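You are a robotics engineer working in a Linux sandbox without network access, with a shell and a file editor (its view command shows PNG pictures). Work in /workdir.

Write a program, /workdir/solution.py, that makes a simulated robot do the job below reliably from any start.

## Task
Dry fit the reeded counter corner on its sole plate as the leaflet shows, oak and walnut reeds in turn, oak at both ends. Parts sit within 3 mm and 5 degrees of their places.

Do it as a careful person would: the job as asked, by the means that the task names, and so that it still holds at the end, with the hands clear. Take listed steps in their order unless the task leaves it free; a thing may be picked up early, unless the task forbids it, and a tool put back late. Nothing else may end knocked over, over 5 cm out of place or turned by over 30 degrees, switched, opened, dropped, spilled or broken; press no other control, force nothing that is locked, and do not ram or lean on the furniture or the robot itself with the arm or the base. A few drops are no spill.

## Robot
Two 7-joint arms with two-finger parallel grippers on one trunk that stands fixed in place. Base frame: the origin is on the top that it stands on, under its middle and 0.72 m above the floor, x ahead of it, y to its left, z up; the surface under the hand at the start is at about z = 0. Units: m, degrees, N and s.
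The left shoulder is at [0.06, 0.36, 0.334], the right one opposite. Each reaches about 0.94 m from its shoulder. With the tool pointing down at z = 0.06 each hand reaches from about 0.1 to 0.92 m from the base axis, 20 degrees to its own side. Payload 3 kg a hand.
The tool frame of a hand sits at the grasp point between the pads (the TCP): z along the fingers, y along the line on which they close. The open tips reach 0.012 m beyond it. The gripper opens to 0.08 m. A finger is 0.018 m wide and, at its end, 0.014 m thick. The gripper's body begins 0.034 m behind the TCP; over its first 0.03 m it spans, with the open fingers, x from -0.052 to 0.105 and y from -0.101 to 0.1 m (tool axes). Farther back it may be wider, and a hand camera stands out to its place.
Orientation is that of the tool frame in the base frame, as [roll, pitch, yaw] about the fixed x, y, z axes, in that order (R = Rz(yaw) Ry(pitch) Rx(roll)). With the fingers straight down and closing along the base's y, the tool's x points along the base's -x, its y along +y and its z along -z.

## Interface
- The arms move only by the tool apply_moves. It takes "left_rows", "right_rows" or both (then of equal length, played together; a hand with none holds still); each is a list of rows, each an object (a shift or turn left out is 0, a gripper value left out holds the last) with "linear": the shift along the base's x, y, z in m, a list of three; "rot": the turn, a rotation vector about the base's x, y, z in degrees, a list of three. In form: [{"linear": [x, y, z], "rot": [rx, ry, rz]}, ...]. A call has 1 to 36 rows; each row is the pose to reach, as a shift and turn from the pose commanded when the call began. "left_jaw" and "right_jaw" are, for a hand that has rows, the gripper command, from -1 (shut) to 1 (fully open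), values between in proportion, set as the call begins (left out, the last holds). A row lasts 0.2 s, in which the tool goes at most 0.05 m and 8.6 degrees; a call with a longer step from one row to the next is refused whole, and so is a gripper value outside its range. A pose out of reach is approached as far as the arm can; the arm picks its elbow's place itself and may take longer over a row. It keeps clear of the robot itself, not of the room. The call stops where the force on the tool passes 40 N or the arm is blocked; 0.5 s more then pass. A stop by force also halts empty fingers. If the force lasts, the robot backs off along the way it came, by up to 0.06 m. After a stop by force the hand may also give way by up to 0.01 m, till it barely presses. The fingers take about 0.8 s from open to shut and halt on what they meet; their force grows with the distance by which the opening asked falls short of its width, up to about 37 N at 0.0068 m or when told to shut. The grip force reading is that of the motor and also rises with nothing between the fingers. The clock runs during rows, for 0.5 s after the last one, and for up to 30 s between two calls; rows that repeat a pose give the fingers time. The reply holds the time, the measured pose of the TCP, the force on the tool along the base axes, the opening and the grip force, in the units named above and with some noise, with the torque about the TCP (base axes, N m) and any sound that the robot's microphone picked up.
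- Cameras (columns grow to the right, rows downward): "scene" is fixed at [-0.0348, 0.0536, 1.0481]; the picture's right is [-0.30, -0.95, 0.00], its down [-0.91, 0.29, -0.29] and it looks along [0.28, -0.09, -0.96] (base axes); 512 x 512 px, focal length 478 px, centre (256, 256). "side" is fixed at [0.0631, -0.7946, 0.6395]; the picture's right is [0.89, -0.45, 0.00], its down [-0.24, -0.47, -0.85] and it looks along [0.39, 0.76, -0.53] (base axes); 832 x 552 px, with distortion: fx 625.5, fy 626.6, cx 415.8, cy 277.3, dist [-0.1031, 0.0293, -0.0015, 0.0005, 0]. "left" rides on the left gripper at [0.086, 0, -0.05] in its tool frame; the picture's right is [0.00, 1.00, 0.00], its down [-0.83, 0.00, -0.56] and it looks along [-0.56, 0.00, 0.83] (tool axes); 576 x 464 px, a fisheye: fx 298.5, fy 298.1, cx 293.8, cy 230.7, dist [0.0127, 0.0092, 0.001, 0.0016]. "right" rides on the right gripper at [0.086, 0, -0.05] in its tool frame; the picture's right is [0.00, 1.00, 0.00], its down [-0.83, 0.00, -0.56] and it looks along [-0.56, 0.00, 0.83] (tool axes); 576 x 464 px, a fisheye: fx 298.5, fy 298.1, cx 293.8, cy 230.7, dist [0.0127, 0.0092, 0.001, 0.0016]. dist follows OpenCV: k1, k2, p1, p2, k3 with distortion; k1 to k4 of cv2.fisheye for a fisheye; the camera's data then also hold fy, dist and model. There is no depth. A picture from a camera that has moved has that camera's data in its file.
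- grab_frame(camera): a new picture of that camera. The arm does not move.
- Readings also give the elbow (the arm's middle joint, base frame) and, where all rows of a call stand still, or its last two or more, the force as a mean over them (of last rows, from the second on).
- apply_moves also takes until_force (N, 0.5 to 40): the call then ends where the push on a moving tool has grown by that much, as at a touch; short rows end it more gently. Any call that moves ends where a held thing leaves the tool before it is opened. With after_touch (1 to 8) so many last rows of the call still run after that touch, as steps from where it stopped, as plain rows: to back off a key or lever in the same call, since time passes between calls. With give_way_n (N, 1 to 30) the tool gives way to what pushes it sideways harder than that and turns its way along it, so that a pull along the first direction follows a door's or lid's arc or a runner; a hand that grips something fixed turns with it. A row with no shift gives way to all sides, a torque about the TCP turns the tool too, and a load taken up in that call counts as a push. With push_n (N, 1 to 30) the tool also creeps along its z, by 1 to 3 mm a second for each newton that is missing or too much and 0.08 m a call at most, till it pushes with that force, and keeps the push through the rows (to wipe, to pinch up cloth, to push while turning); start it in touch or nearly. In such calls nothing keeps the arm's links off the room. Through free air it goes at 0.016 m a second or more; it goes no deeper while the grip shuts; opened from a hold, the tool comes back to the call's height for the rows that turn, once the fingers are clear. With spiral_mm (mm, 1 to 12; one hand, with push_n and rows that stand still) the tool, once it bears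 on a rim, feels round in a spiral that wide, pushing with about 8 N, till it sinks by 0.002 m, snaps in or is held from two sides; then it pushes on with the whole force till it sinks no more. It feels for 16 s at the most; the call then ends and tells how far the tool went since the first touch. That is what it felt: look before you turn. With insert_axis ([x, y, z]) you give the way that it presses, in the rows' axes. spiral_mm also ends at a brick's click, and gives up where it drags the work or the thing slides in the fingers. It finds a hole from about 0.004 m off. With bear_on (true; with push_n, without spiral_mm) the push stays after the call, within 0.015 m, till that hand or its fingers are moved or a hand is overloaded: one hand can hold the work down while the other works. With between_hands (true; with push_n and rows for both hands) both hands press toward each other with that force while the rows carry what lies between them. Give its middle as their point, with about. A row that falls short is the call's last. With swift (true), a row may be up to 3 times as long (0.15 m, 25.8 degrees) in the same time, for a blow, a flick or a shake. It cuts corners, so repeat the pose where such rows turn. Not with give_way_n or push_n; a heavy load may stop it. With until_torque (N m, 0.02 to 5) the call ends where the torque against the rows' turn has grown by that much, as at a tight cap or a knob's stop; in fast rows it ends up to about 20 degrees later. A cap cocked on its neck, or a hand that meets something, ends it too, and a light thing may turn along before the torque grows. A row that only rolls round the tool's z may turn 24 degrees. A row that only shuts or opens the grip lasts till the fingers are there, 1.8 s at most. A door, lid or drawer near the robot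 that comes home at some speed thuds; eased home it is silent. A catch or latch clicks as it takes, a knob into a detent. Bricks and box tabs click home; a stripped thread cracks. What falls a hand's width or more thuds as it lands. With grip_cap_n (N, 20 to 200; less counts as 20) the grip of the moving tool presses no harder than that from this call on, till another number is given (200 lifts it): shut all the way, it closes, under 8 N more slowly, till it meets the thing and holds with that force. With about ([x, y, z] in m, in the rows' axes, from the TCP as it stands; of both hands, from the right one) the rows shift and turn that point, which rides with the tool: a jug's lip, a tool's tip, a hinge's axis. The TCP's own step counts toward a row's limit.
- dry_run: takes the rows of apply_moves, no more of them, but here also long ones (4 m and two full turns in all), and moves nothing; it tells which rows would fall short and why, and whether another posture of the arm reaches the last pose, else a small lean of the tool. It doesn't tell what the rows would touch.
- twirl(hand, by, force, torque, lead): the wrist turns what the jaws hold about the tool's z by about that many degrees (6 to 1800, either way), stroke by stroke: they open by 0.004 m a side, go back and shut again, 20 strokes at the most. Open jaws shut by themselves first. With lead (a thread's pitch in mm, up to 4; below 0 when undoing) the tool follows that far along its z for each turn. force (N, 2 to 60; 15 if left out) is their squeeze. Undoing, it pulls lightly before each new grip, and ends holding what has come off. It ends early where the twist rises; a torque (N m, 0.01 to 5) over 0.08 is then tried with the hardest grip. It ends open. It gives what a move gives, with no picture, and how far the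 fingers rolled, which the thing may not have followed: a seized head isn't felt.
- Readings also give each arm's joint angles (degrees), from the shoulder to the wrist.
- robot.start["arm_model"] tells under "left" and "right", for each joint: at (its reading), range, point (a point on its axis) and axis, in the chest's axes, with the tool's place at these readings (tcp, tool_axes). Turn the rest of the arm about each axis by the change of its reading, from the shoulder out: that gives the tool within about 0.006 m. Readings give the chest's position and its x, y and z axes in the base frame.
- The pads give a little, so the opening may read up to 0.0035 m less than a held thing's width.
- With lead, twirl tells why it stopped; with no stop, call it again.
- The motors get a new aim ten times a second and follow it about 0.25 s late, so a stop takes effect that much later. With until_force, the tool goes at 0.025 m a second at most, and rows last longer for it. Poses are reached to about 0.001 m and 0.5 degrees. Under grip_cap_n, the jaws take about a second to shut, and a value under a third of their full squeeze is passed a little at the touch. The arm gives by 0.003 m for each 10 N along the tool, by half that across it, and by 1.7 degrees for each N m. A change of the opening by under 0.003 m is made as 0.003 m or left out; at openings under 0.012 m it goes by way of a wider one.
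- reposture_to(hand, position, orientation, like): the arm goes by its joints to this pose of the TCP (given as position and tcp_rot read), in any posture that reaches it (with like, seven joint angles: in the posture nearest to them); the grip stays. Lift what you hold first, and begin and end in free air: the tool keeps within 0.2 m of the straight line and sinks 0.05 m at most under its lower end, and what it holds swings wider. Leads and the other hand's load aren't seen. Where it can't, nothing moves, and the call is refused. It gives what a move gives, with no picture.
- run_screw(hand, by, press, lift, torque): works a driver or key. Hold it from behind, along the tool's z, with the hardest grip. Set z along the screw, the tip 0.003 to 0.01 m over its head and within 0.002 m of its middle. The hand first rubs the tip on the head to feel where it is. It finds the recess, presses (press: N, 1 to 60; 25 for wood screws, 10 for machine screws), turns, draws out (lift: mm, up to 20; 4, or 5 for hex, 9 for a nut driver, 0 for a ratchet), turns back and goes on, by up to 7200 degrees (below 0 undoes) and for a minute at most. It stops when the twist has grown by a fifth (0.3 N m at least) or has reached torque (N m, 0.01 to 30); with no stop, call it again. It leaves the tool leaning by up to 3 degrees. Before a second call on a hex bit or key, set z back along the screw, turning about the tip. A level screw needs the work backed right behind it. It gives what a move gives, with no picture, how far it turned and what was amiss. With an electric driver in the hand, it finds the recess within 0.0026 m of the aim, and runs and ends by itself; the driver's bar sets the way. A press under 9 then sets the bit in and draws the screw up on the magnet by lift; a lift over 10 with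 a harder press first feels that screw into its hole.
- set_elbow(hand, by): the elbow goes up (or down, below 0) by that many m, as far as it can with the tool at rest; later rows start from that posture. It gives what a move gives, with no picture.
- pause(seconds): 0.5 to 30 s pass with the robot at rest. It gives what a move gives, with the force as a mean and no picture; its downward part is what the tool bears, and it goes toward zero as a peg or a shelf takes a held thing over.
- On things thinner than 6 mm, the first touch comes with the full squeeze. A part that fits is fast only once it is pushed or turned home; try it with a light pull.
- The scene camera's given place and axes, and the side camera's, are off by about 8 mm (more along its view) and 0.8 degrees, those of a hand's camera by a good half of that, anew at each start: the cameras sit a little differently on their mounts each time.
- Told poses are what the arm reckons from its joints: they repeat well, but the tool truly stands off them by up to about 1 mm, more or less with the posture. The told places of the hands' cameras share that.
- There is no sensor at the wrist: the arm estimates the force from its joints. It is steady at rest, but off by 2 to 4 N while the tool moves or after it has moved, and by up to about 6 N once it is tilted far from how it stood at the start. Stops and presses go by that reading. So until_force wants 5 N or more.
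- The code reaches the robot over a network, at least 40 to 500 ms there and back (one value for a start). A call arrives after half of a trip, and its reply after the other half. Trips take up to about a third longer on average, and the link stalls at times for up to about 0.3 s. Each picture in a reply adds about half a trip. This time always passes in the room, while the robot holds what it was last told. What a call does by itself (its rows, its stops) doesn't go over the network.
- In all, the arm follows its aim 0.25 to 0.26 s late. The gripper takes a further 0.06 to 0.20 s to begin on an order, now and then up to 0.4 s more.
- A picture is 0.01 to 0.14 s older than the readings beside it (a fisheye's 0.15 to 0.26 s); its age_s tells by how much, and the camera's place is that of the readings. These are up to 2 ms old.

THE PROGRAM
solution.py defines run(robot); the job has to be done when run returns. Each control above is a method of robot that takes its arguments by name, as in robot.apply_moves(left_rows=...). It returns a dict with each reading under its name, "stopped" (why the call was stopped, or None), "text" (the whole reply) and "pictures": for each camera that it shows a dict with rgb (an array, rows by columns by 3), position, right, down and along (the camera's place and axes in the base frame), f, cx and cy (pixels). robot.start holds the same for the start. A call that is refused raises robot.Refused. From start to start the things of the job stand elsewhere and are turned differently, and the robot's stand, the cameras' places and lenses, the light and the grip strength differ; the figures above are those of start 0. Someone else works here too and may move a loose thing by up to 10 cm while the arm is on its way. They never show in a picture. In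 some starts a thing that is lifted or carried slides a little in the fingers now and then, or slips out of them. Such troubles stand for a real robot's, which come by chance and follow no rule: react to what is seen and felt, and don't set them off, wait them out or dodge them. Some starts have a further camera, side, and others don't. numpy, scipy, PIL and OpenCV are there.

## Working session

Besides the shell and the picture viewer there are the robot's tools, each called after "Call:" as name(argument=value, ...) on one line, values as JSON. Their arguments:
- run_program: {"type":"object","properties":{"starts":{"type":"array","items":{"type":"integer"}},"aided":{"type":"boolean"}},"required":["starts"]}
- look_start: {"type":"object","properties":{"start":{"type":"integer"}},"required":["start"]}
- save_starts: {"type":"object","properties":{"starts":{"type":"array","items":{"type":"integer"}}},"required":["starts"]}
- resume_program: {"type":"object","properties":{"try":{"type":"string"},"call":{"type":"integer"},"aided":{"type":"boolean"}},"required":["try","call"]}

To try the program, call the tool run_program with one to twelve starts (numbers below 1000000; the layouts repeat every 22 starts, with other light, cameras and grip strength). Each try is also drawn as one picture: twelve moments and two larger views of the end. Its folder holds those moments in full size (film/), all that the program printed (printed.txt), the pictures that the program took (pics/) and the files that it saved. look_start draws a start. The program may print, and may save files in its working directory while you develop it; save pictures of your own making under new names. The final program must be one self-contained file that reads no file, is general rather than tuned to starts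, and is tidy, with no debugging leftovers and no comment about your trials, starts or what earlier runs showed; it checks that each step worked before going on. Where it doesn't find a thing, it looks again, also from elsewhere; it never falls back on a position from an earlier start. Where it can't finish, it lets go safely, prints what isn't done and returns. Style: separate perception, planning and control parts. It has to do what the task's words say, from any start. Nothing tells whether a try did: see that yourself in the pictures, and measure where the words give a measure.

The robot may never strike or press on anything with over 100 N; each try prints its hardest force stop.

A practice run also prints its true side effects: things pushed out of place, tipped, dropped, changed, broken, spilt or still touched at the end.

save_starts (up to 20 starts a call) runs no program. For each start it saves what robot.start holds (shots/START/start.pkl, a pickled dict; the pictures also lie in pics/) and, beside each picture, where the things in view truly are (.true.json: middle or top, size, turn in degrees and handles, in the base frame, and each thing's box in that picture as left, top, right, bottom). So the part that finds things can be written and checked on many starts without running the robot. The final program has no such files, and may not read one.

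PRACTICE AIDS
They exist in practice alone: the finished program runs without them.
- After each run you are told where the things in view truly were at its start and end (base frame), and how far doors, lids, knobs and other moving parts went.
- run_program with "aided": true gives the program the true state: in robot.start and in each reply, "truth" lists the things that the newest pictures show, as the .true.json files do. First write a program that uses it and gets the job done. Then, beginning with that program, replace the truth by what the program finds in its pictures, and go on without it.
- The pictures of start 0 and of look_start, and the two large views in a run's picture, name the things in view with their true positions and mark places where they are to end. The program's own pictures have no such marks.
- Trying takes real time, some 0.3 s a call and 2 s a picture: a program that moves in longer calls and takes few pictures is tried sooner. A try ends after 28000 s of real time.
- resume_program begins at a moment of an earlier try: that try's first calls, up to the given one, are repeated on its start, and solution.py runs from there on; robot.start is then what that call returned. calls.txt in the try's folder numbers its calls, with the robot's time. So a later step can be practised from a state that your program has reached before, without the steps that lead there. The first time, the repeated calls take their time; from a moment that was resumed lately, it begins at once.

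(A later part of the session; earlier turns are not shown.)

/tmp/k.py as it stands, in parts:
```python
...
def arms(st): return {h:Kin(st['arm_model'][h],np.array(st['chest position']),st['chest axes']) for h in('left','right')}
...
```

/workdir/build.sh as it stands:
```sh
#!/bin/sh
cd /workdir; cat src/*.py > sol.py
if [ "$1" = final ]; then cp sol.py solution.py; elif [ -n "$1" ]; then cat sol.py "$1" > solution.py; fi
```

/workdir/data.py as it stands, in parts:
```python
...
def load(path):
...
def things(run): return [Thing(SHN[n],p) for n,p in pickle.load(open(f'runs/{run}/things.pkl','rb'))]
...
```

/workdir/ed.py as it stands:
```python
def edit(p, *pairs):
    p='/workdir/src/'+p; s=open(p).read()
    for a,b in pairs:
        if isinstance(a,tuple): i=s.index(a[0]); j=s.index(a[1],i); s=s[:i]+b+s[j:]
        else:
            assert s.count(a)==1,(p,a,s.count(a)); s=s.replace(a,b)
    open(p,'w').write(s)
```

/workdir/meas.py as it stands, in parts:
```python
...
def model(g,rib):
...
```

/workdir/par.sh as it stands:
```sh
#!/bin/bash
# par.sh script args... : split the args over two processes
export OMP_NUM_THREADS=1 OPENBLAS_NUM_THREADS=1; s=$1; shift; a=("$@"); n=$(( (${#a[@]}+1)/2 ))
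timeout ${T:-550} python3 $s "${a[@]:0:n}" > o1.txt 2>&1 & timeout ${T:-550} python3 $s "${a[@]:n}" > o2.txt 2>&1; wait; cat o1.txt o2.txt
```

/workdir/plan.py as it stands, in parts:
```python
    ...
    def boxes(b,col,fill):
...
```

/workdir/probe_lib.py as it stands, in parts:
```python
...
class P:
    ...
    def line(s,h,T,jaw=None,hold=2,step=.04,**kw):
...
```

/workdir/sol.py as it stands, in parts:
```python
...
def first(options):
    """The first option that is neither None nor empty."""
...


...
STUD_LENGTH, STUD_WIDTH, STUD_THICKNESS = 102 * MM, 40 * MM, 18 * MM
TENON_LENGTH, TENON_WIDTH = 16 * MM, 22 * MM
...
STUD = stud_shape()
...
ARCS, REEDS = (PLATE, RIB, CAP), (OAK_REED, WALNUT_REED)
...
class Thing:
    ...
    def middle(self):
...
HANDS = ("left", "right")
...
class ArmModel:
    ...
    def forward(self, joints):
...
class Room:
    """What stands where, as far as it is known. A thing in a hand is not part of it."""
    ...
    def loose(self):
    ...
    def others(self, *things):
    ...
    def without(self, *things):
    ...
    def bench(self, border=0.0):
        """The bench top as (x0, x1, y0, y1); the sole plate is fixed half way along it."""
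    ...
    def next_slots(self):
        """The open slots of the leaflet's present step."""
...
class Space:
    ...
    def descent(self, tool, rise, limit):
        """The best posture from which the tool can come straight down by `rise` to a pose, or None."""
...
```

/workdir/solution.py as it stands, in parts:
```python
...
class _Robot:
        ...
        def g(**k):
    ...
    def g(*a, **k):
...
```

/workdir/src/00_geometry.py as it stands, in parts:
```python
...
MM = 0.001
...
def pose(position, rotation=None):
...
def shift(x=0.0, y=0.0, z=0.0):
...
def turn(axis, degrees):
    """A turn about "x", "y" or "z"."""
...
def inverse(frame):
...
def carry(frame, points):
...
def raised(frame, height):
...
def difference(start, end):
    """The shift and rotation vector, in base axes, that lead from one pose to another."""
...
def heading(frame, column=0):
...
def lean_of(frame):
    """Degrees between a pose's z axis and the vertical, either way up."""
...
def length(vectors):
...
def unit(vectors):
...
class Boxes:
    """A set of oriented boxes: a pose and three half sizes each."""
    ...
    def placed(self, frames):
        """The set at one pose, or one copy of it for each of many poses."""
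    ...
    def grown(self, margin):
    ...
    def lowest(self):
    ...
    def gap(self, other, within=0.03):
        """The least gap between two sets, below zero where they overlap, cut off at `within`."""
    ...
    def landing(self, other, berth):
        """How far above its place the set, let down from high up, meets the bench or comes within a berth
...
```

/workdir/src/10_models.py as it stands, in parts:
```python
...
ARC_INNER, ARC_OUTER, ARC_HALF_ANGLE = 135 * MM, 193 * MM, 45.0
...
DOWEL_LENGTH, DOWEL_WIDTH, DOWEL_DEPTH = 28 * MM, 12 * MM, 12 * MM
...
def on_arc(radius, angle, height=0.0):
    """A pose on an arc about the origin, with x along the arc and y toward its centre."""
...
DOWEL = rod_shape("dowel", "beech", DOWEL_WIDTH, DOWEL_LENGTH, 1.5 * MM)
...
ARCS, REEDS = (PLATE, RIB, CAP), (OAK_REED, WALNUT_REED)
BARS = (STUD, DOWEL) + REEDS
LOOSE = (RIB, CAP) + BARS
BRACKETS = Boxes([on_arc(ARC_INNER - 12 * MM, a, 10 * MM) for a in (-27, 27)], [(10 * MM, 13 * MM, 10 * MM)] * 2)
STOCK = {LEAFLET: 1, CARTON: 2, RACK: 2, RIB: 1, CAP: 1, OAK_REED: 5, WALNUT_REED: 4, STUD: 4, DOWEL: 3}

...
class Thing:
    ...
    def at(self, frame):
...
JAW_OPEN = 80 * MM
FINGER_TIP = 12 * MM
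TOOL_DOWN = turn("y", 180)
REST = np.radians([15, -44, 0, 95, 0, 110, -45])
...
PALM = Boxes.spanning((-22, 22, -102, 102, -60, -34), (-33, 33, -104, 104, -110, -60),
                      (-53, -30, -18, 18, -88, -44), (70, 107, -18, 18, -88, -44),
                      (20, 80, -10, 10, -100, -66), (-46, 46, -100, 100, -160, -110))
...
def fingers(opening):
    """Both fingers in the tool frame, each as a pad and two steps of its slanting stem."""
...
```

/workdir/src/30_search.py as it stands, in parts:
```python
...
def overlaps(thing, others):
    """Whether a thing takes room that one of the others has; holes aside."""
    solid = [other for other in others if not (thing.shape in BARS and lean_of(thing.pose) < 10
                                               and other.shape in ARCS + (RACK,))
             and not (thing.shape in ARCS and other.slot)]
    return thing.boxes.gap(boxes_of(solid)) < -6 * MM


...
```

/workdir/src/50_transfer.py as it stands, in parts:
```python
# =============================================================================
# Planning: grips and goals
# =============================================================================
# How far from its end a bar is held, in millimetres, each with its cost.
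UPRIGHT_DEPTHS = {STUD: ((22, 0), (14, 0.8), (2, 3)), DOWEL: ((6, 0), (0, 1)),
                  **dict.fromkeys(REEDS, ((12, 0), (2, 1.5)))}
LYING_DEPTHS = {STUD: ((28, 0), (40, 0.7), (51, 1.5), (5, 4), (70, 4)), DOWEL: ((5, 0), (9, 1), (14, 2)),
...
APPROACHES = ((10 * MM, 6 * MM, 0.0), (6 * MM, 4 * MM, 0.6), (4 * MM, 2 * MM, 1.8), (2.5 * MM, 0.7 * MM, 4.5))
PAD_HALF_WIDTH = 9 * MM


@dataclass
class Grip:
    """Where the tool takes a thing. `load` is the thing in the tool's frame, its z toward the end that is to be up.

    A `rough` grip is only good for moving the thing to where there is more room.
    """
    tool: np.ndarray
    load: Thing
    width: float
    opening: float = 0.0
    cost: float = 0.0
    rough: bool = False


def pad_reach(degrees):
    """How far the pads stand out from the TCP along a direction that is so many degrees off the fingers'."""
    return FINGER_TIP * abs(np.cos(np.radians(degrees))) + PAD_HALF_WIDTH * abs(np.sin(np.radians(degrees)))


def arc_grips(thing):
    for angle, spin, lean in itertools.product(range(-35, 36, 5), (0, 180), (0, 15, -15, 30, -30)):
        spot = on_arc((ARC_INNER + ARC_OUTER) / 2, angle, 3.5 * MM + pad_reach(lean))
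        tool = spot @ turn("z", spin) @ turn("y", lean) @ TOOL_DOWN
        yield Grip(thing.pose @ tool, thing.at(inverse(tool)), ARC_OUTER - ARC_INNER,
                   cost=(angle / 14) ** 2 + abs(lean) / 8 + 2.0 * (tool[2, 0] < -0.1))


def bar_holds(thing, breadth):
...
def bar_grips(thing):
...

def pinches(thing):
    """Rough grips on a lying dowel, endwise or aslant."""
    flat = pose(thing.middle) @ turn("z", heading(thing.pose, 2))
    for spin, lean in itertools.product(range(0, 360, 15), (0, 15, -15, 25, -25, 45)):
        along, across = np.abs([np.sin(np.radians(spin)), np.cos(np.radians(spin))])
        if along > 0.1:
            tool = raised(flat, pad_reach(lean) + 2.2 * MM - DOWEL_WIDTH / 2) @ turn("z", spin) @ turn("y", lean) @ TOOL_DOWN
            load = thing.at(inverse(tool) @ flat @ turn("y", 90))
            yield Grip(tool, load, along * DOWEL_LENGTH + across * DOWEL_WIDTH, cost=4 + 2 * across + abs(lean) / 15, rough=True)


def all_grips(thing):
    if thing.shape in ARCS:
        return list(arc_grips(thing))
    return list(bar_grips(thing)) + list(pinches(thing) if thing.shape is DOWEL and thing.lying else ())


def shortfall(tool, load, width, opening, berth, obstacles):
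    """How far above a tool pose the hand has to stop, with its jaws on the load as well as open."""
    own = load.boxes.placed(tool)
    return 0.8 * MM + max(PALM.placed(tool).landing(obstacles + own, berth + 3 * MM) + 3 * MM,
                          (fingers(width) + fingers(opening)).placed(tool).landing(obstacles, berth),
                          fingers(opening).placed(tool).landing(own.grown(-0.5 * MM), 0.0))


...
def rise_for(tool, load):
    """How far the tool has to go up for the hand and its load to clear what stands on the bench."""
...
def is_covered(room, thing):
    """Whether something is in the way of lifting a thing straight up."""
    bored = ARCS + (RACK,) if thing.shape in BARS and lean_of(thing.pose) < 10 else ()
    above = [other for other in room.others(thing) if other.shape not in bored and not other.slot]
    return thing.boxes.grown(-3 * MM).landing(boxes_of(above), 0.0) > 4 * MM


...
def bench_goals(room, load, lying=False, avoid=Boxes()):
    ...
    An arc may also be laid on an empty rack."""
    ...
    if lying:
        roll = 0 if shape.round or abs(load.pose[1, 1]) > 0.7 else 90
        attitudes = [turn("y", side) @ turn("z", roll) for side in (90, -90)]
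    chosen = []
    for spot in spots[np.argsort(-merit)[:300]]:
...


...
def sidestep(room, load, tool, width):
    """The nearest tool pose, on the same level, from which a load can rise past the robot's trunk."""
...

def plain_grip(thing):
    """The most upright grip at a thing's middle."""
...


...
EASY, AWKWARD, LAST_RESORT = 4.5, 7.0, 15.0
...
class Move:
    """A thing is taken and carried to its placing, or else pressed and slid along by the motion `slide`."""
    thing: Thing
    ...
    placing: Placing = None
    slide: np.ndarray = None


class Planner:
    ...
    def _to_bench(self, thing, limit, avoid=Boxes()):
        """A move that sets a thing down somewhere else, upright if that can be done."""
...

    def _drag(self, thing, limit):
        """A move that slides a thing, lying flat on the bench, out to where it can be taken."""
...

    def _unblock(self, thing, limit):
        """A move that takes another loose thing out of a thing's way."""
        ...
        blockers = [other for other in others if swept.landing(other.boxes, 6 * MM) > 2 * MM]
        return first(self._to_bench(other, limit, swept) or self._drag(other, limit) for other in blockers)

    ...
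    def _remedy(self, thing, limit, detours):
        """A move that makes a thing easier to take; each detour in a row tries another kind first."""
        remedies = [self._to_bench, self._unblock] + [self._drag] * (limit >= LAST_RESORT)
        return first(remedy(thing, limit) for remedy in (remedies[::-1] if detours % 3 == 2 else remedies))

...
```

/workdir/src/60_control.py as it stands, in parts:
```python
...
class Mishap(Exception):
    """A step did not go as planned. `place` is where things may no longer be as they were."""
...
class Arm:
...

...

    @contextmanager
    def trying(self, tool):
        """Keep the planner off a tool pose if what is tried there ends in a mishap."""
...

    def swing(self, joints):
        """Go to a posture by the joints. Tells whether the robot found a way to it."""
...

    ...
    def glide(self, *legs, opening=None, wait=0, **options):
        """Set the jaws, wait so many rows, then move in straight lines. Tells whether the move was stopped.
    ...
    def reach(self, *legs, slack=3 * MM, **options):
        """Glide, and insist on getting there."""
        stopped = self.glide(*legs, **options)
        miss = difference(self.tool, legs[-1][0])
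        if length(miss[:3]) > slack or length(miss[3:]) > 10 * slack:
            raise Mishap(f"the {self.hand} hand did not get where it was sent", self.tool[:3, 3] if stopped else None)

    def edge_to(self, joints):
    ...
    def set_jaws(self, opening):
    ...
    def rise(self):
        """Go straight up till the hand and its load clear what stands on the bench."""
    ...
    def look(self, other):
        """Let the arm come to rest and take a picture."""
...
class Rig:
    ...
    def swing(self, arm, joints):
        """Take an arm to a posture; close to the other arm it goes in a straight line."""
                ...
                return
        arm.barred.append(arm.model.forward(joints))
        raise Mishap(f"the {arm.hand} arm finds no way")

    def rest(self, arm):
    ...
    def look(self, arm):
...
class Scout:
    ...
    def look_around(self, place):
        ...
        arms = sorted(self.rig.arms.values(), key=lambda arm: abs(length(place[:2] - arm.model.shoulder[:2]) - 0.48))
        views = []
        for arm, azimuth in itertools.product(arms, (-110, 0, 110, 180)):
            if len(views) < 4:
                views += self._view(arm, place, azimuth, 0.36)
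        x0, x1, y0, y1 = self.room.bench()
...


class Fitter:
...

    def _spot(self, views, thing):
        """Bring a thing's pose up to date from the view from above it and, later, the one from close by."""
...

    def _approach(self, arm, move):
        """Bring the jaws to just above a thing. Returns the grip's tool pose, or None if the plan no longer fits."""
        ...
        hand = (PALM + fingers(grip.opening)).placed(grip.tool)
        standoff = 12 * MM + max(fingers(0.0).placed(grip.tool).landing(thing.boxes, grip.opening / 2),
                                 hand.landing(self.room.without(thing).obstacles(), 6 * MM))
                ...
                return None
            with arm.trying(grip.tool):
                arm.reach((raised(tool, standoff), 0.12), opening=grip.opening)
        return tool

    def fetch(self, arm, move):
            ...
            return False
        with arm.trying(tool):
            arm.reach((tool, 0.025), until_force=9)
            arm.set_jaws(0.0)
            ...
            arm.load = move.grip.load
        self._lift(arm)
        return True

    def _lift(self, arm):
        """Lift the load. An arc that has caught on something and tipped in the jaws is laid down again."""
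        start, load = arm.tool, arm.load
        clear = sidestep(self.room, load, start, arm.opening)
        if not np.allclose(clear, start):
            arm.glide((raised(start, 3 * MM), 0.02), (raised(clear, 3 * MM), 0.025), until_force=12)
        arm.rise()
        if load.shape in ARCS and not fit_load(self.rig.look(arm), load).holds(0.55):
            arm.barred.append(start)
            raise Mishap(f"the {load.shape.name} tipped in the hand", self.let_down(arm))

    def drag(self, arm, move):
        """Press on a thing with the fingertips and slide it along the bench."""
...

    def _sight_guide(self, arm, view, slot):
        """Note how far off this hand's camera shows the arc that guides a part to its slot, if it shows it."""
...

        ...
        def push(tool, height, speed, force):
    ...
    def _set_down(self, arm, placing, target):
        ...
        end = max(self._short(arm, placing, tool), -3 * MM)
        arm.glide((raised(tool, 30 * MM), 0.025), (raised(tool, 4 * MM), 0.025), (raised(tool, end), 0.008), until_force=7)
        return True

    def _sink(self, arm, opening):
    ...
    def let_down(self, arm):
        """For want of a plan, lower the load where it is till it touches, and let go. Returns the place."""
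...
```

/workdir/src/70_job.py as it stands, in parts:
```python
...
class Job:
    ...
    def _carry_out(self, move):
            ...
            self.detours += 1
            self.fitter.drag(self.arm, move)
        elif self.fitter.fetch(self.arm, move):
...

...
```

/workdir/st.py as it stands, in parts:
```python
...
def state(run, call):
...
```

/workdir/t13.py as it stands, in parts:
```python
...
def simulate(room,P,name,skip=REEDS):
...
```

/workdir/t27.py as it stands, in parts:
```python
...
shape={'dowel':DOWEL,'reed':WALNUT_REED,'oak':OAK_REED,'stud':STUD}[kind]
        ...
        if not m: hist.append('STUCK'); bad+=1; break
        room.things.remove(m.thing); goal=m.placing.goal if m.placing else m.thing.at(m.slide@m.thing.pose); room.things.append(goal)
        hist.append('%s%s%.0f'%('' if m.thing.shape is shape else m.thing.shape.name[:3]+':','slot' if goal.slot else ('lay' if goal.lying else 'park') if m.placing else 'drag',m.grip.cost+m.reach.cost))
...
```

```bash
cd /workdir && python3 - <<'E'
from ed import edit
edit('10_models.py',("""BRACKETS = Boxes([on_arc(ARC_INNER - 12 * MM, a, 10 * MM) for a in (-27, 27)], [(10 * MM, 13 * MM, 10 * MM)] * 2)
""","""BRACKETS = Boxes([on_arc(ARC_INNER - out * MM, a, up * MM) for out, up in ((12, 3), (1.5, 10)) for a in (-27, 27)],
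                 np.repeat([(10, 13, 3), (10, 1.5, 10)], 2, 0) * MM)
"""))
edit('50_transfer.py',
("DOWEL: ((6, 0), (0, 1)),\n","DOWEL: ((6, 0), (0, 1), (-5, 3)),\n"),
(("def pinches(thing):","def all_grips(thing):"),'''def pinches(thing):
    """Rough grips on a lying dowel, endwise or aslant."""
    flat = pose(thing.middle) @ turn("z", heading(thing.pose, 2))
    for spin, lean in itertools.product(range(0, 360, 15), (0, 15, -15, 25, -25, 45, -45)):
        along, across = np.abs([np.sin(np.radians(spin)), np.cos(np.radians(spin))])
        for offset in () if along < 0.1 else (0,) if across > 0.3 else (0, 3, -3, 6, -6):
            tool = (flat @ turn("z", spin) @ shift(offset * MM, 0, pad_reach(lean) + 2.2 * MM - DOWEL_WIDTH / 2)
                    @ turn("y", lean) @ TOOL_DOWN)
            tool = pose(-FINGER_TIP / 2 * tool[:3, 2] * (1, 1, 0)) @ tool
            yield Grip(tool, thing.at(inverse(tool) @ flat @ turn("y", 90)), along * DOWEL_LENGTH + across * DOWEL_WIDTH,
                       cost=4 + 2 * across + abs(lean) / 15 + offset ** 2 / 18, rough=True)


'''),
("if thing.shape in BARS and lean_of(thing.pose) < 10 else ()","if thing.shape in BARS and lean_of(thing.pose) < 30 else ()"),
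(("def plain_grip(thing):","# =============================================================================\n# Planning: the next move"),'''def push_faces(thing):
    """Frames on the bench along whose x axes a push slides a thing straight, each with the spread of the
    fingertips and the degrees by which the push may stray."""
    ground = pose(thing.middle * (1, 1, 0))
    if thing.shape in ARCS:
        return [(ground @ turn("z", heading(thing.pose) + a), 60 * MM, 20) for a in (0, 180)]
    ground, spread = ground @ turn("z", heading(thing.pose, 2)), 0.0 if thing.shape is DOWEL else 45 * MM
    return ([(ground @ turn("z", a), 0.0, 8) for a in (0, 180)]
            + [(ground @ turn("z", a), spread, 0 if thing.shape.round else 20) for a in (90, -90)])


def is_free(tools, opening, obstacles):
    """Whether the empty hand has room to come down to each of the tool poses."""
    return (PALM.placed(tools).landing(obstacles, 5 * MM) < -4 * MM
            and fingers(opening).placed(tools).landing(obstacles, 2 * MM) < -2 * MM)


def pushers(thing, face, spread, obstacles):
    """Grips that put the fingertips just above the bench, a little behind a thing that is to be pushed."""
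    downward = raised(turn("y", 90) @ inverse(face), 1.0)
    target, spins = thing.boxes.placed(downward), (0, 180) if spread else (0, 180, 90, 270)
    for aside, lean, spin in itertools.product((0, 5, -5), (0, 15, -15, 28, -28, 50, -50), spins):
        tool = turn("z", spin) @ turn("y", lean) @ TOOL_DOWN
        tool = face @ pose(-FINGER_TIP * tool[:3, 2] * (1, 1, 0) + (0, aside * MM, pad_reach(lean) + 2.5 * MM)) @ tool
        touch = fingers(spread).placed(downward @ tool).landing(target, 0.0)
        start = pose(-(touch + PUSH_GAP) * face[:3, 0]) @ tool
        if PALM.placed(downward @ tool).landing(target, 3 * MM) < touch - 5 * MM and is_free(start, spread, obstacles):
            yield Grip(start, thing.at(inverse(start) @ thing.pose), spread, spread)


def pushes(room, thing):
    """The level shifts that a thing has room for, the shortest first, each with the pushers to start it with."""
    obstacles, (near, far, right, left) = room.without(thing).obstacles(), room.bench(0.1)
    found = []
    for face, spread, stray in push_faces(thing):
        grips = list(pushers(thing, face, spread, obstacles))
        for bearing in sorted({0, stray, -stray}, key=abs) if grips else ():
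            for distance in np.arange(0.02, 0.3, 0.015):
                slide = pose(distance * (face @ turn("z", bearing))[:3, 0])
                x, y, _ = carry(slide, thing.middle)
                if thing.boxes.grown(-2 * MM).placed(slide).gap(obstacles) < 0:
                    break
                if near < x < far and right < y < left:
                    found.append((distance + abs(bearing) / 2000, slide, grips))
    return [push[1:] for push in sorted(found, key=lambda push: push[0])]


'''),
("PAD_HALF_WIDTH = 9 * MM\n","PAD_HALF_WIDTH = 9 * MM\nPUSH_GAP = 5 * MM\n"),
("or else pressed and slid along by the motion `slide`","or else pushed along the bench by the shift `slide`"),
(("    def _drag(self, thing, limit):","    def _unblock(self, thing, limit):"),'''    def _push(self, thing, limit):
        """A move that pushes a thing, lying flat on the bench, out to where it can be taken: with ample room
        if that can be done, else with just enough, else with enough once the other loose things are gone."""
        flat = lean_of(thing.pose) > 80 if thing.shape in BARS else lean_of(thing.pose) < 5
        if not flat or is_covered(self.room, thing) or thing.boxes.lowest().min() > 5 * MM:
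            return None
        obstacles, bare = self.room.without(thing).obstacles(), self.room.without(*self.room.loose()).obstacles()
        spaces = {hand: self.space_for(hand, obstacles) for hand in self.hands}
        plain = sorted(all_grips(thing), key=lambda grip: grip.cost + lean_of(grip.tool) / 20)[:16]

        def frees(slide, berth, around):
            return any(shortfall(slide @ grip.tool, grip.load, grip.width, min(JAW_OPEN, grip.width + 2 * berth), berth, around) <= 0
                       and any(space.descent(slide @ grip.tool, 0.15, 3.0) for space in spaces.values()) for grip in plain)

        needs = ((14 * MM, obstacles), (6 * MM, obstacles), (8 * MM, bare))
        for (berth, around), (slide, grips) in itertools.product(needs, pushes(self.room, thing)):
            for grip in grips if frees(slide, berth, around) else ():
                tools = push_track(grip.tool, slide)
                for hand, space in spaces.items() if is_free(tools, grip.opening, obstacles) else ():
                    reach, end = (space.descent(tool, rise_for(tool, grip.load), limit) for tool in tools[[0, -1]])
                    if reach and end and np.abs(reach.joints - end.joints).max() < 1.5:
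                        return Move(thing, grip, hand, reach, slide=slide)
        return None

'''),
("self._to_bench(other, limit, swept) or self._drag(other, limit)","self._to_bench(other, limit, swept) or self._push(other, limit)"),
("[self._drag] * (limit >= LAST_RESORT)","[self._push] * (limit >= LAST_RESORT)"),
("def pushes(room, thing):",'''def push_track(tool, slide):
    """The tool poses along a push."""
    way = slide[:3, 3] + PUSH_GAP * unit(slide[:3, 3])
    return np.array([pose(share * way) @ tool for share in np.linspace(0, 1, 2 + int(length(way) / 0.015))])


def pushes(room, thing):'''),
)
edit('30_search.py',("if not (thing.shape in BARS and lean_of(thing.pose) < 10","if not (thing.shape in BARS and lean_of(thing.pose) < 30"))
edit('60_control.py',
(("    def drag(self, arm, move):","    def _sight_guide("),'''    def push(self, arm, move):
        """Set the fingertips down behind a thing and push it along the bench."""
        tool = self._approach(arm, move)
        if tool is None:
            return
        arm.barred.append(tool)
        arm.reach((tool, 0.025), until_force=9)
        arm.glide((push_track(tool, move.slide)[-1], 0.025), until_force=12)
        arm.glide((pose(-PUSH_GAP * unit(move.slide[:3, 3])) @ arm.tool, 0.02))
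        move.thing.pose = pose((arm.tool - tool)[:3, 3] * (1, 1, 0) + PUSH_GAP * unit(move.slide[:3, 3]) * 0) @ move.thing.pose
        arm.rise()
        self._spot([self._look_between(arm)], move.thing)

'''.replace(" + PUSH_GAP * unit(move.slide[:3, 3]) * 0","")),
("""        views = []
        for _ in range(2):
            views.append(self.rig.look(arm))
""","""        views = []
        for _ in range(2):
            views.append(self.rig.look(arm) if views else self._look_between(arm))
"""),
("""    def _spot(self, views, thing):""",'''    def _look_between(self, arm):
        """A view from high up, with the empty jaws open so that they hide little."""
        if arm.opening < 30 * MM:
            arm.set_jaws(50 * MM)
        return self.rig.look(arm)

    def _spot(self, views, thing):'''),
("landing(thing.boxes, grip.opening / 2),","landing(thing.boxes, grip.opening / 2 + 2 * PUSH_GAP),"),
("""        clear = sidestep(self.room, load, start, arm.opening)
        if not np.allclose(clear, start):
""","""        clear, axis = sidestep(self.room, load, start, arm.opening), (start @ load.pose)[:3, 2]
        if load.shape in BARS and 0.85 < axis[2] < 0.998:
            arm.glide((pose(15 * MM * axis) @ start, 0.025), until_force=15)
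        elif not np.allclose(clear, start):
"""),
('''"""Lift the load. An arc that has caught on something and tipped in the jaws is laid down again."""''',
 '''"""Lift the load, a leaning bar at first along its length. An arc that tips in the jaws is laid down again."""'''),
("""        arm.glide((raised(tool, 30 * MM), 0.025), (raised(tool, 4 * MM), 0.025), (raised(tool, end), 0.008), until_force=7)
        return True
""","""        touched = arm.glide((raised(tool, 4 * MM), 0.025), (raised(tool, end), 0.008), until_force=7)
        return touched or arm.tool[2, 3] < tool[2, 3] + end + 3 * MM
"""),
)
edit('70_job.py',("self.fitter.drag(self.arm, move)","self.fitter.push(self.arm, move)"))
E
grep -n "class Thing" -A32 src/10_models.py | head -50; grep -n "def heading" -A4 src/00_geometry.py; ./build.sh; sed -i "s/'drag'/'push'/; s/'DRAG '/'PUSH '/" t27.py t13.py hook_dev.py
cat > t31.py <<'E'
from plan import *
from t13 import simulate
for arg in sys.argv[1:]:
    run,call=arg.split(':'); job=state(run,int(call)); job.rig.arms['left'].readings['left_joint angles']=np.degrees(REST); job.rig.arms['left'].readings['right_joint angles']=np.degrees(REST)
    simulate(job.room,job.planner,arg)
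E
ls runs/024_start41/state*.pkl runs/024_start24/state*.pkl runs/024_start26/state*.pkl | xargs -n1 basename | tr '\n' ' '
```

```text
234:class Thing:
235-    """A thing at a pose, and the slot that it has been fitted to, if any."""
236-    shape: Shape
237-    pose: np.ndarray
238-    slot: Slot = None
239-
240-    @property
241-    def boxes(self):
242-        return self.shape.boxes.placed(self.pose)
243-
244-    @property
245-    def middle(self):
246-        return self.boxes.centres.mean(0)
247-
248-    @property
249-    def lying(self):
250-        return self.shape in BARS and lean_of(self.pose) > 20
251-
252-    def at(self, frame):
253-        return Thing(self.shape, frame)
254-
255-
256-def boxes_of(things):
257-    return Boxes.joined(thing.boxes for thing in things)
258-
259-
260-# =============================================================================
261-# Model of the robot
262-# =============================================================================
263-
264-HANDS = ("left", "right")
265-JAW_OPEN = 80 * MM
266-FINGER_TIP = 12 * MM
91:def heading(frame, column=0):
92-    return np.degrees(np.arctan2(frame[1, column], frame[0, column]))
93-
94-
95-def lean_of(frame):
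state115.pkl state137.pkl state159.pkl state184.pkl state198.pkl state2.pkl state211.pkl state236.pkl state258.pkl state280.pkl state302.pkl state314.pkl state326.pkl state366.pkl state377.pkl state389.pkl state411.pkl state455.pkl state498.pkl state539.pkl state582.pkl state69.pkl state91.pkl state104.pkl state127.pkl state149.pkl state171.pkl state193.pkl state2.pkl state221.pkl state243.pkl state267.pkl state289.pkl state311.pkl state333.pkl state343.pkl state355.pkl state395.pkl state401.pkl state424.pkl state448.pkl state470.pkl state511.pkl state555.pkl state598.pkl state639.pkl state68.pkl state79.pkl state106.pkl state126.pkl state140.pkl state164.pkl state187.pkl state2.pkl state209.pkl state218.pkl state232.pkl state273.pkl state312.pkl state356.pkl state397.pkl state66.pkl state87.pkl 
```

```bash
cd /workdir && python3 - <<'E'
from ed import edit
edit('60_control.py',
(("    @contextmanager\n","    def swing(self, joints):"),'''    def failure(self, tool, text, place=None):
        """A mishap that also keeps the planner off the tool pose at which it happened."""
        self.barred.append(tool)
        return Mishap(text, place)

'''),
("""        stopped = self.glide(*legs, **options)
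        miss = difference(self.tool, legs[-1][0])
        if length(miss[:3]) > slack or length(miss[3:]) > 10 * slack:
            raise Mishap(f"the {self.hand} hand did not get where it was sent", self.tool[:3, 3] if stopped else None)
""","""        stopped, end = self.glide(*legs, **options), legs[-1][0]
        miss = difference(self.tool, end)
        if length(miss[:3]) > slack or length(miss[3:]) > 10 * slack:
            raise self.failure(end, f"the {self.hand} hand fell short", self.tool[:3, 3] if stopped else None)
"""),
("""        arm.barred.append(arm.model.forward(joints))
        raise Mishap(f"the {arm.hand} arm finds no way")
""","""        raise arm.failure(arm.model.forward(joints), f"the {arm.hand} arm finds no way")
"""),
("""            with arm.trying(grip.tool):
                arm.reach((raised(tool, standoff), 0.12), opening=grip.opening)
""","""            arm.reach((raised(tool, standoff), 0.12), opening=grip.opening)
"""),
(("        with arm.trying(tool):\n","        self._lift(arm)\n"),'''        arm.reach((tool, 0.025), until_force=9)
        arm.set_jaws(0.0)
        self.room.things.remove(move.thing)
        least = move.thing.shape.size[1] if move.grip.rough else move.grip.width
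        if not least - 4.5 * MM < arm.opening < move.grip.width + 2.5 * MM:
            arm.set_jaws(move.grip.opening)
            raise arm.failure(tool, f"the jaws missed the {move.thing.shape.name}", move.thing.middle)
        arm.load = move.grip.load
'''),
("""            arm.barred.append(start)
            raise Mishap(f"the {load.shape.name} tipped in the hand", self.let_down(arm))
""","""            raise arm.failure(start, f"the {load.shape.name} tipped in the hand", self.let_down(arm))
"""),
("""        return touched or arm.tool[2, 3] < tool[2, 3] + end + 3 * MM
""","""        if not touched and arm.tool[2, 3] > tool[2, 3] + end + 4 * MM:
            raise arm.failure(tool, f"the {arm.hand} hand fell short")
        return True
"""),
)
E
grep -n "contextmanager" src/*.py; sed -i '/^from contextlib import contextmanager$/d' src/00_geometry.py; ./build.sh; T=560 ./par.sh t31.py 024_start40:68 024_start41:232 024_start26:470 024_start24:411 024_start43:68 024_start36:135 024_start41:66 024_start34:485 2>&1 | cut -c1-600
```

```text
src/00_geometry.py:12:from contextlib import contextmanager
Traceback (most recent call last):
  File "/workdir/t31.py", line 4, in <module>
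    run,call=arg.split(':'); job=state(run,int(call)); job.rig.arms['left'].readings['left_joint angles']=np.degrees(REST); job.rig.arms['left'].readings['right_joint angles']=np.degrees(REST)
                                 ~~~~~^^^^^^^^^^^^^^^
  File "/workdir/st.py", line 6, in state
    d=pickle.load(open(f'runs/{run}/state{call}.pkl','rb'))
                  ~~~~^^^^^^^^^^^^^^^^^^^^^^^^^^^^^^^^^^^^
FileNotFoundError: [Errno 2] No such file or directory: 'runs/024_start40/state68.pkl'
024_start43:68: PARK dowe:l 11.1/0.0/0.0 51s[ 0.2  -0.15  0.01] | PARK top :r 0.5/0.0/0.0[0.24 0.27 0.01] | dowe:l 1.8/0.0/0.3 | 61s
024_start36:135: STUCK stud10s
024_start41:66: PARK stud:l 3.8/0.0/0.0 lean11 5s[0.2  0.01 0.05] | PARK waln:l 0.0/0.0/0.0[0.3  0.05 0.05] | PARK dowe:l 0.0/0.0/0.0[ 0.3  -0.39  0.01] | stud:l 6.6/0.0/0.0 | STUCK stud22s
024_start34:485: dowe:r 11.0/0.7/0.1 lean54 55s | 55s
```

```bash
cd /workdir && cat >> st.py <<'E'
def near_state(arg):
    run,call=arg.split(':'); calls=[int(f.split('state')[-1][:-4]) for f in glob.glob(f'runs/{run}/state*.pkl')]
    job=state(run,min(calls,key=lambda n:abs(n-int(call))))
    for h in HANDS: job.arm.readings[h+'_joint angles']=np.degrees(REST)
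    return job
E
cat > t31.py <<'E'
from plan import *
from t13 import simulate
for arg in sys.argv[1:]:
    job=near_state(arg); simulate(job.room,job.planner,arg)
E
cat > t32.py <<'E'
from plan import *
def why(job,t):
    room=job.room; ob=room.without(t).obstacles(); spaces=[job.planner.space_for(h,ob) for h in HANDS]
    for face,spread,stray in push_faces(t):
        gs=list(pushers(t,face,spread,ob)); print('face %.0f'%heading(face),len(gs),sorted({round(lean_of(g.tool)) for g in gs}))
    plain = sorted(all_grips(t), key=lambda grip: grip.cost + lean_of(grip.tool) / 20)[:16]
    rows={}
    for slide,grips in pushes(room,t):
        ok=[g for g in plain if shortfall(slide@g.tool,g.load,g.width,min(JAW_OPEN,g.width+.012),.006,ob)<=0]
        re=any(s.descent(slide@g.tool,.15,3.) for g in ok for s in spaces)
        free=[g for g in grips if is_free(push_track(g.tool,slide),g.opening,ob)]
        fr=any(s.descent(g.tool,.15,15.) and s.descent(slide@g.tool,.15,15.) for g in free for s in spaces)
        rows.setdefault(round(np.degrees(np.arctan2(slide[1,3],slide[0,3]))),[]).append('%d:%s%s'%(length(slide[:3,3])*1e3,'G' if re else 'g' if ok else '-','P' if fr else 'p' if free else '-'))
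    for k,v in rows.items(): print(k,' '.join(v))
if __name__=='__main__':
  for arg in sys.argv[1:]:
    job=near_state(arg); t=[t for t in job.room.loose() if t.lying and t.shape is job.room.next_slots()[0].shape]; t=max(t,key=lambda t:t.middle[0]); print(arg,t.middle); why(job,t)
E
python3 t32.py 024_start36:135 024_start41:209 024_start41:232 024_start24:411
```

```text
024_start36:135 [ 0.532 -0.222  0.009]
face 76 6 [0, 15, 28]
face -104 7 [15, 28]
face 166 0 []
face -14 18 [0, 15, 28]
76 20:-P
-104 20:-P 35:-P 50:-P 65:-P
84 20:-P 35:-P 50:-P 65:-P 80:-P 95:-P 110:-P 125:-P
-96 20:-P 35:-P 50:-P 65:-P 80:-P 95:-P 110:-P 125:-P 140:-P 155:-P
-112 20:-P 35:-P
024_start41:209 [ 0.552 -0.63   0.009]
face -86 6 [15, 28]
face 94 9 [15, 28, 50]
face 4 15 [0, 15, 28]
face -176 0 []
-86 19:-P 34:-P
94 19:-P 34:-P 50:-P 65:-P 80:-P 95:-P 110:-P 125:-P 139:-P 155:-P 169:-P 185:-P 200:-P 215:-P 230:-P 245:-P 260:-P 275:-P 290:-P
-94 20:-P 35:-P
102 20:-P 35:-P 50:-P 65:-P 80:-P 95:-P 110:-P 125:-P 140:-P
86 20:-P 35:-P 50:-P 65:-P 80:-P 95:-P 110:-P 125:-P 140:-P 155:-P 170:-P 185:-P 200:-P
024_start41:232 [ 0.557 -0.532  0.01 ]
face -88 6 [15, 28]
face 92 6 [15, 28]
face 2 9 [0, 15]
face -178 0 []
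-88 20:-P 35:-P 50:-P 65:-P
92 20:-P 35:-P 50:-P 65:-P 80:-P 95:-P 110:-P 125:-P 140:-P 155:-P 169:-P 185:-P 200:-P 215:-P 230:-P 245:-P 260:-P
-80 20:-P
-96 20:-P 35:-P 50:-P 65:-P 80:-P 95:-P 110:-P 125:-P
100 20:-P 35:-P 50:-P 65:-P 80:-P 95:-P 110:-P 125:-P 140:-P 155:-P 170:-P 185:-P 200:-P 215:-P 230:-P
84 20:-P 35:-P 50:-P 65:-P 80:-P 95:-P 110:-P
024_start24:411 [0.574 0.391 0.012]
face -85 4 [15, 28]
face 95 5 [15, 28]
face 5 6 [15, 28]
face -175 0 []
-85 20:-P 35:-P 50:-P 65:-P
95 20:-P 35:-P 50:-P 65:-P 80:-P 95:-P 110:-P 125:-P 140:-P 155:-P 170:-P
-77 20:-P
-93 20:-P 35:-P 50:-P 65:-P 80:-P 95:-P 110:-P 125:-P 140:-P 155:-P 170:-- 185:-- 200:-- 215:-- 230:-- 245:-- 260:-- 275:-- 290:--
103 20:-P 35:-P 50:-P 65:-P 80:-P 95:-P 110:-P 125:-P 140:-P 155:-P 170:-P
87 20:-P 35:-P
```

```bash
cd /workdir && python3 - <<'E'
from ed import edit
edit('50_transfer.py',
(("def all_grips(thing):","def shortfall("),'''def shoulder_grips(thing):
    """Rough grips on a lying stud, lengthwise between its shoulders: beside the tenons or above them."""
    clear, flat = TENON_WIDTH / 2 + 2 * MM, abs(thing.pose[2, 1]) > 0.7
    for spin, side, lean in itertools.product((90, -90), (1, -1), (0, 15, 28)):
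        aside = clear + pad_reach(90 - lean) if flat else FINGER_TIP * np.sin(np.radians(lean))
        above = pad_reach(lean) + (2.2 * MM - thing.shape.size[1] / 2 if flat else clear)
        tool = (pose(thing.middle) @ turn("z", heading(thing.pose, 2) + spin) @ shift(side * aside, 0, above)
                @ turn("y", side * lean) @ TOOL_DOWN)
        yield Grip(tool, thing.at(inverse(tool) @ thing.pose), STUD_LENGTH - 2 * TENON_LENGTH,
                   cost=4 + lean / 15, rough=True)


def all_grips(thing):
    if thing.shape in ARCS:
        return list(arc_grips(thing))
    rough = {DOWEL: pinches, STUD: shoulder_grips}.get(thing.shape)
    return list(bar_grips(thing)) + list(rough(thing) if rough and lean_of(thing.pose) > 80 else ())


'''),
("""        roll = 0 if shape.round or abs(load.pose[1, 1]) > 0.7 else 90
        attitudes = [turn("y", side) @ turn("z", roll) for side in (90, -90)]
""","""        attitudes = [turn("y", side) @ turn("z", roll) for side in (90, -90) for roll in ((0,) if shape.round else (0, 90))]
"""),
(("def push_faces(thing):","def is_free("),'''@dataclass
class Push:
    """The fingertips, set down as one of the grips, go along `way`; the thing is expected to move by `slide`."""
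    grips: list
    way: np.ndarray
    slide: np.ndarray

    def track(self, tool):
        """The tool poses along the push."""
        return np.array([pose(share * self.way) @ tool for share in np.linspace(0, 1, 2 + int(length(self.way) / 0.015))])


def push_faces(thing):
    """Frames on the bench along whose x axes a thing can be pushed, each with the spread of the fingertips
    and the degrees by which the push may stray from that axis."""
    ground = pose(thing.middle * (1, 1, 0))
    if thing.shape in ARCS:
        return [(ground @ turn("z", heading(thing.pose) + a), 60 * MM, (0, 20, -20)) for a in (0, 180)]
    ground = ground @ turn("z", heading(thing.pose, 2))
    faces = [(ground @ turn("z", a), 0.0, (0, 12, -12, 20, -20, 30, -30)) for a in (0, 180)]
    faces += [(ground @ turn("z", a), 0.0 if thing.shape is DOWEL else 45 * MM, (0,)) for a in (90, -90)]
    if thing.shape in REEDS:
        faces += [(ground @ shift(end) @ turn("z", a), 0.0, (0,)) for end in (45 * MM, -45 * MM) for a in (90, -90)]
    return faces


'''),
(("def push_track(tool, slide):","# =============================================================================\n# Planning: the next move"),'''def pushes(room, thing):
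    """The pushes that a thing has room for, the shortest first.

    A bar that is pushed aslant from its end swings out: that end follows the fingertips and the other keeps its line.
    """
    obstacles, (near, far, right, left) = room.without(thing).obstacles(), room.bench(0.1)
    found, span = [], thing.shape.size[2]
    for face, spread, strays in push_faces(thing):
        grips = list(pushers(thing, face, spread, obstacles))
        for stray in strays if grips else ():
            for distance in np.arange(0.02, 0.3, 0.015):
                way = distance * (face @ turn("z", stray))[:3, 0]
                swing = way @ face[:3, 1] / span if thing.shape in BARS else 0.0
                if abs(swing) > 0.47:
                    break
                heel = face @ shift(-span / 2)
                slide = pose(way) @ heel @ turn("z", -np.degrees(np.arcsin(swing))) @ inverse(heel)
                if thing.boxes.grown(-3 * MM).placed(slide).gap(obstacles) < 0:
                    break
                x, y, _ = carry(slide, thing.middle)
                if near < x < far and right < y < left:
                    found.append(Push(grips, way + PUSH_GAP * unit(way), slide))
    return sorted(found, key=lambda push: length(push.way))


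'''),
("or else pushed along the bench by the shift `slide`","or else pushed along the bench"),
("    slide: np.ndarray = None\n","    push: Push = None\n"),
(("    def _push(self, thing, limit):","    def _unblock(self, thing, limit):"),'''    def _pushing(self, room, thing, push, limit):
        """The move that makes a push, if a hand has room for it."""
        obstacles = room.without(thing).obstacles()
        for grip in push.grips:
            tools = push.track(grip.tool)
            for hand in self.hands if is_free(tools, grip.opening, obstacles) else ():
                space = self.space_for(hand, obstacles)
                reach, end = (space.descent(tool, rise_for(tool, grip.load), limit) for tool in tools[[0, -1]])
                if reach and end and np.abs(reach.joints - end.joints).max() < 1.5:
                    return Move(thing, grip, hand, reach, push=push)
        return None

    def _freeing(self, room, thing, berth, around, limit):
        """A move that pushes a thing to where a plain grip keeps a berth from the boxes around."""
        spaces = [self.space_for(hand, around) for hand in self.hands]
        plain = sorted(all_grips(thing), key=lambda grip: grip.cost + lean_of(grip.tool) / 20)[:16]

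        def frees(push, grip):
            tool, opening = push.slide @ grip.tool, min(JAW_OPEN, grip.width + 2 * berth)
            return (PALM.placed(tool).landing(around, berth) < 0
                    and shortfall(tool, grip.load, grip.width, opening, berth, around) <= 0
                    and any(space.descent(tool, 0.15, 3.0) for space in spaces))

        return first(self._pushing(room, thing, push, limit) for push in pushes(room, thing)
                     if any(frees(push, grip) for grip in plain))

    def _push_moves(self, thing, limit):
        """Pushes, or None for each that can't be made, that bring a thing to where it can be taken: with ample
        room, with just enough, after a second push, or once the other loose things are gone."""
        room = self.room
        obstacles = room.without(thing).obstacles()
        for berth in (14 * MM, 6 * MM):
            yield self._freeing(room, thing, berth, obstacles, limit)
        for push in pushes(room, thing):
            moved = thing.at(push.slide @ thing.pose)
            if self._freeing(Room(room.others(thing) + [moved], True), moved, 10 * MM, obstacles, limit):
                yield self._pushing(room, thing, push, limit)
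        yield self._freeing(room, thing, 8 * MM, room.without(*room.loose()).obstacles(), limit)

    def _push(self, thing, limit):
        """A move that pushes a thing, if it lies flat on the bench, toward where it can be taken."""
        flat = lean_of(thing.pose) > 80 if thing.shape in BARS else lean_of(thing.pose) < 5
        if flat and not is_covered(self.room, thing) and thing.boxes.lowest().min() < 5 * MM:
            return first(self._push_moves(thing, limit))
        return None

'''),
)
edit('60_control.py',
(("        arm.glide((push_track(tool, move.slide)[-1]","        arm.rise()\n        self._spot([self._look_between"),'''        arm.glide((pose(move.push.way) @ tool, 0.025), until_force=12)
        arm.glide((pose(-PUSH_GAP * unit(move.push.way)) @ arm.tool, 0.02))
        move.thing.pose = move.push.slide @ move.thing.pose
'''))
E
sed -i 's/m\.slide@/m.push.slide@/' t13.py t27.py; ./build.sh;  T=560 ./par.sh t31.py 024_start40:68 024_start41:232 024_start26:470 024_start24:411 024_start36:135 024_start41:66 2>&1 | cut -c1-600
```

```text
024_start40:68: PARK dowe:l 0.6/0.0/0.0[0.4  0.06 0.01] | stud:r 2.8/0.0/0.0 lean45 31s | stud:l 0.0/0.0/0.0 27s | stud:r 0.0/0.0/0.0 26s | stud:r 0.0/0.0/0.0 25s | top :r 0.0/0.0/0.0 27s | oak :r 0.0/0.0/0.5 27s | oak :r 0.0/0.0/0.5 26s | oak :r 0.0/0.0/0.5 21s | oak :r 0.0/0.0/0.7 20s | oak :l 0.0/0.1/0.5 21s | waln:l 0.0/0.0/1.0 21s | waln:l 0.0/0.0/0.5 21s | waln:l 0.0/0.2/0.5 22s | waln:l 0.0/0.0/0.5 21s | dowe:l 0.0/0.0/0.3 21s | dowe:l 0.0/0.0/0.3 21s | dowe:l 0.0/0.0/0.3 21s | STUCK cap448s
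024_start41:232: PARK stud:r 5.0/0.0/0.9 lean14 5s[ 0.48 -0.09  0.02] | PARK stud:l 3.0/0.0/0.0 lean14 7s[ 0.52 -0.05  0.05] | top :r 0.5/0.0/1.3 | dowe:r 1.3/2.0/0.4 lean29 | cap:r 3.9/1.6/0.0 lean30 | 23s
024_start26:470: dowe:r 1.6/0.0/0.0 | cap:l 0.5/0.0/1.3 | 3s
024_start24:411: PUSH oak :l 0.0/0.0/0.0 lean14 98s[0.56 0.56 0.01] | PUSH oak :l 0.0/0.0/0.0 lean14 8s[0.45 0.55 0.01] | oak :l 1.0/0.0/0.6 lean44 | waln:r 1.9/0.0/0.5 lean15 | dowe:r 3.1/0.0/0.3 | 116s
024_start36:135: PARK stud:l 4.0/0.0/0.0 5s[ 0.46 -0.15  0.01] | PARK stud:l 1.7/0.0/0.8 lean14 6s[0.36 0.13 0.05] | top :r 0.5/0.0/1.3 | dowe:l 2.5/0.0/0.5 lean14 | dowe:l 1.9/0.0/0.5 lean15 | cap:r 3.9/0.7/0.0 lean29 4s | 24s
024_start41:66: PARK stud:l 3.8/0.0/0.0 lean11 7s[0.2  0.01 0.05] | PARK stud:r 5.8/0.0/0.0 7s[ 0.4  -0.09  0.01] | stud:l 1.3/0.0/0.0 lean30 | PARK stud:r 5.0/0.0/0.0 lean14 5s[0.2  0.01 0.01] | PARK stud:r 1.7/0.4/0.0 lean14 15s[0.2  0.01 0.01] | PARK top :r 0.0/0.0/0.0[ 0.44 -0.41  0.04] | PARK stud:r 1.0/0.0/0.0 lean45[0.2  0.07 0.05] | stud:l 0.8/1.3/0.0 | top :r 0.5/0.0/1.3 | cap:r 3.9/1.6/0.0 lean30 | 50s
```

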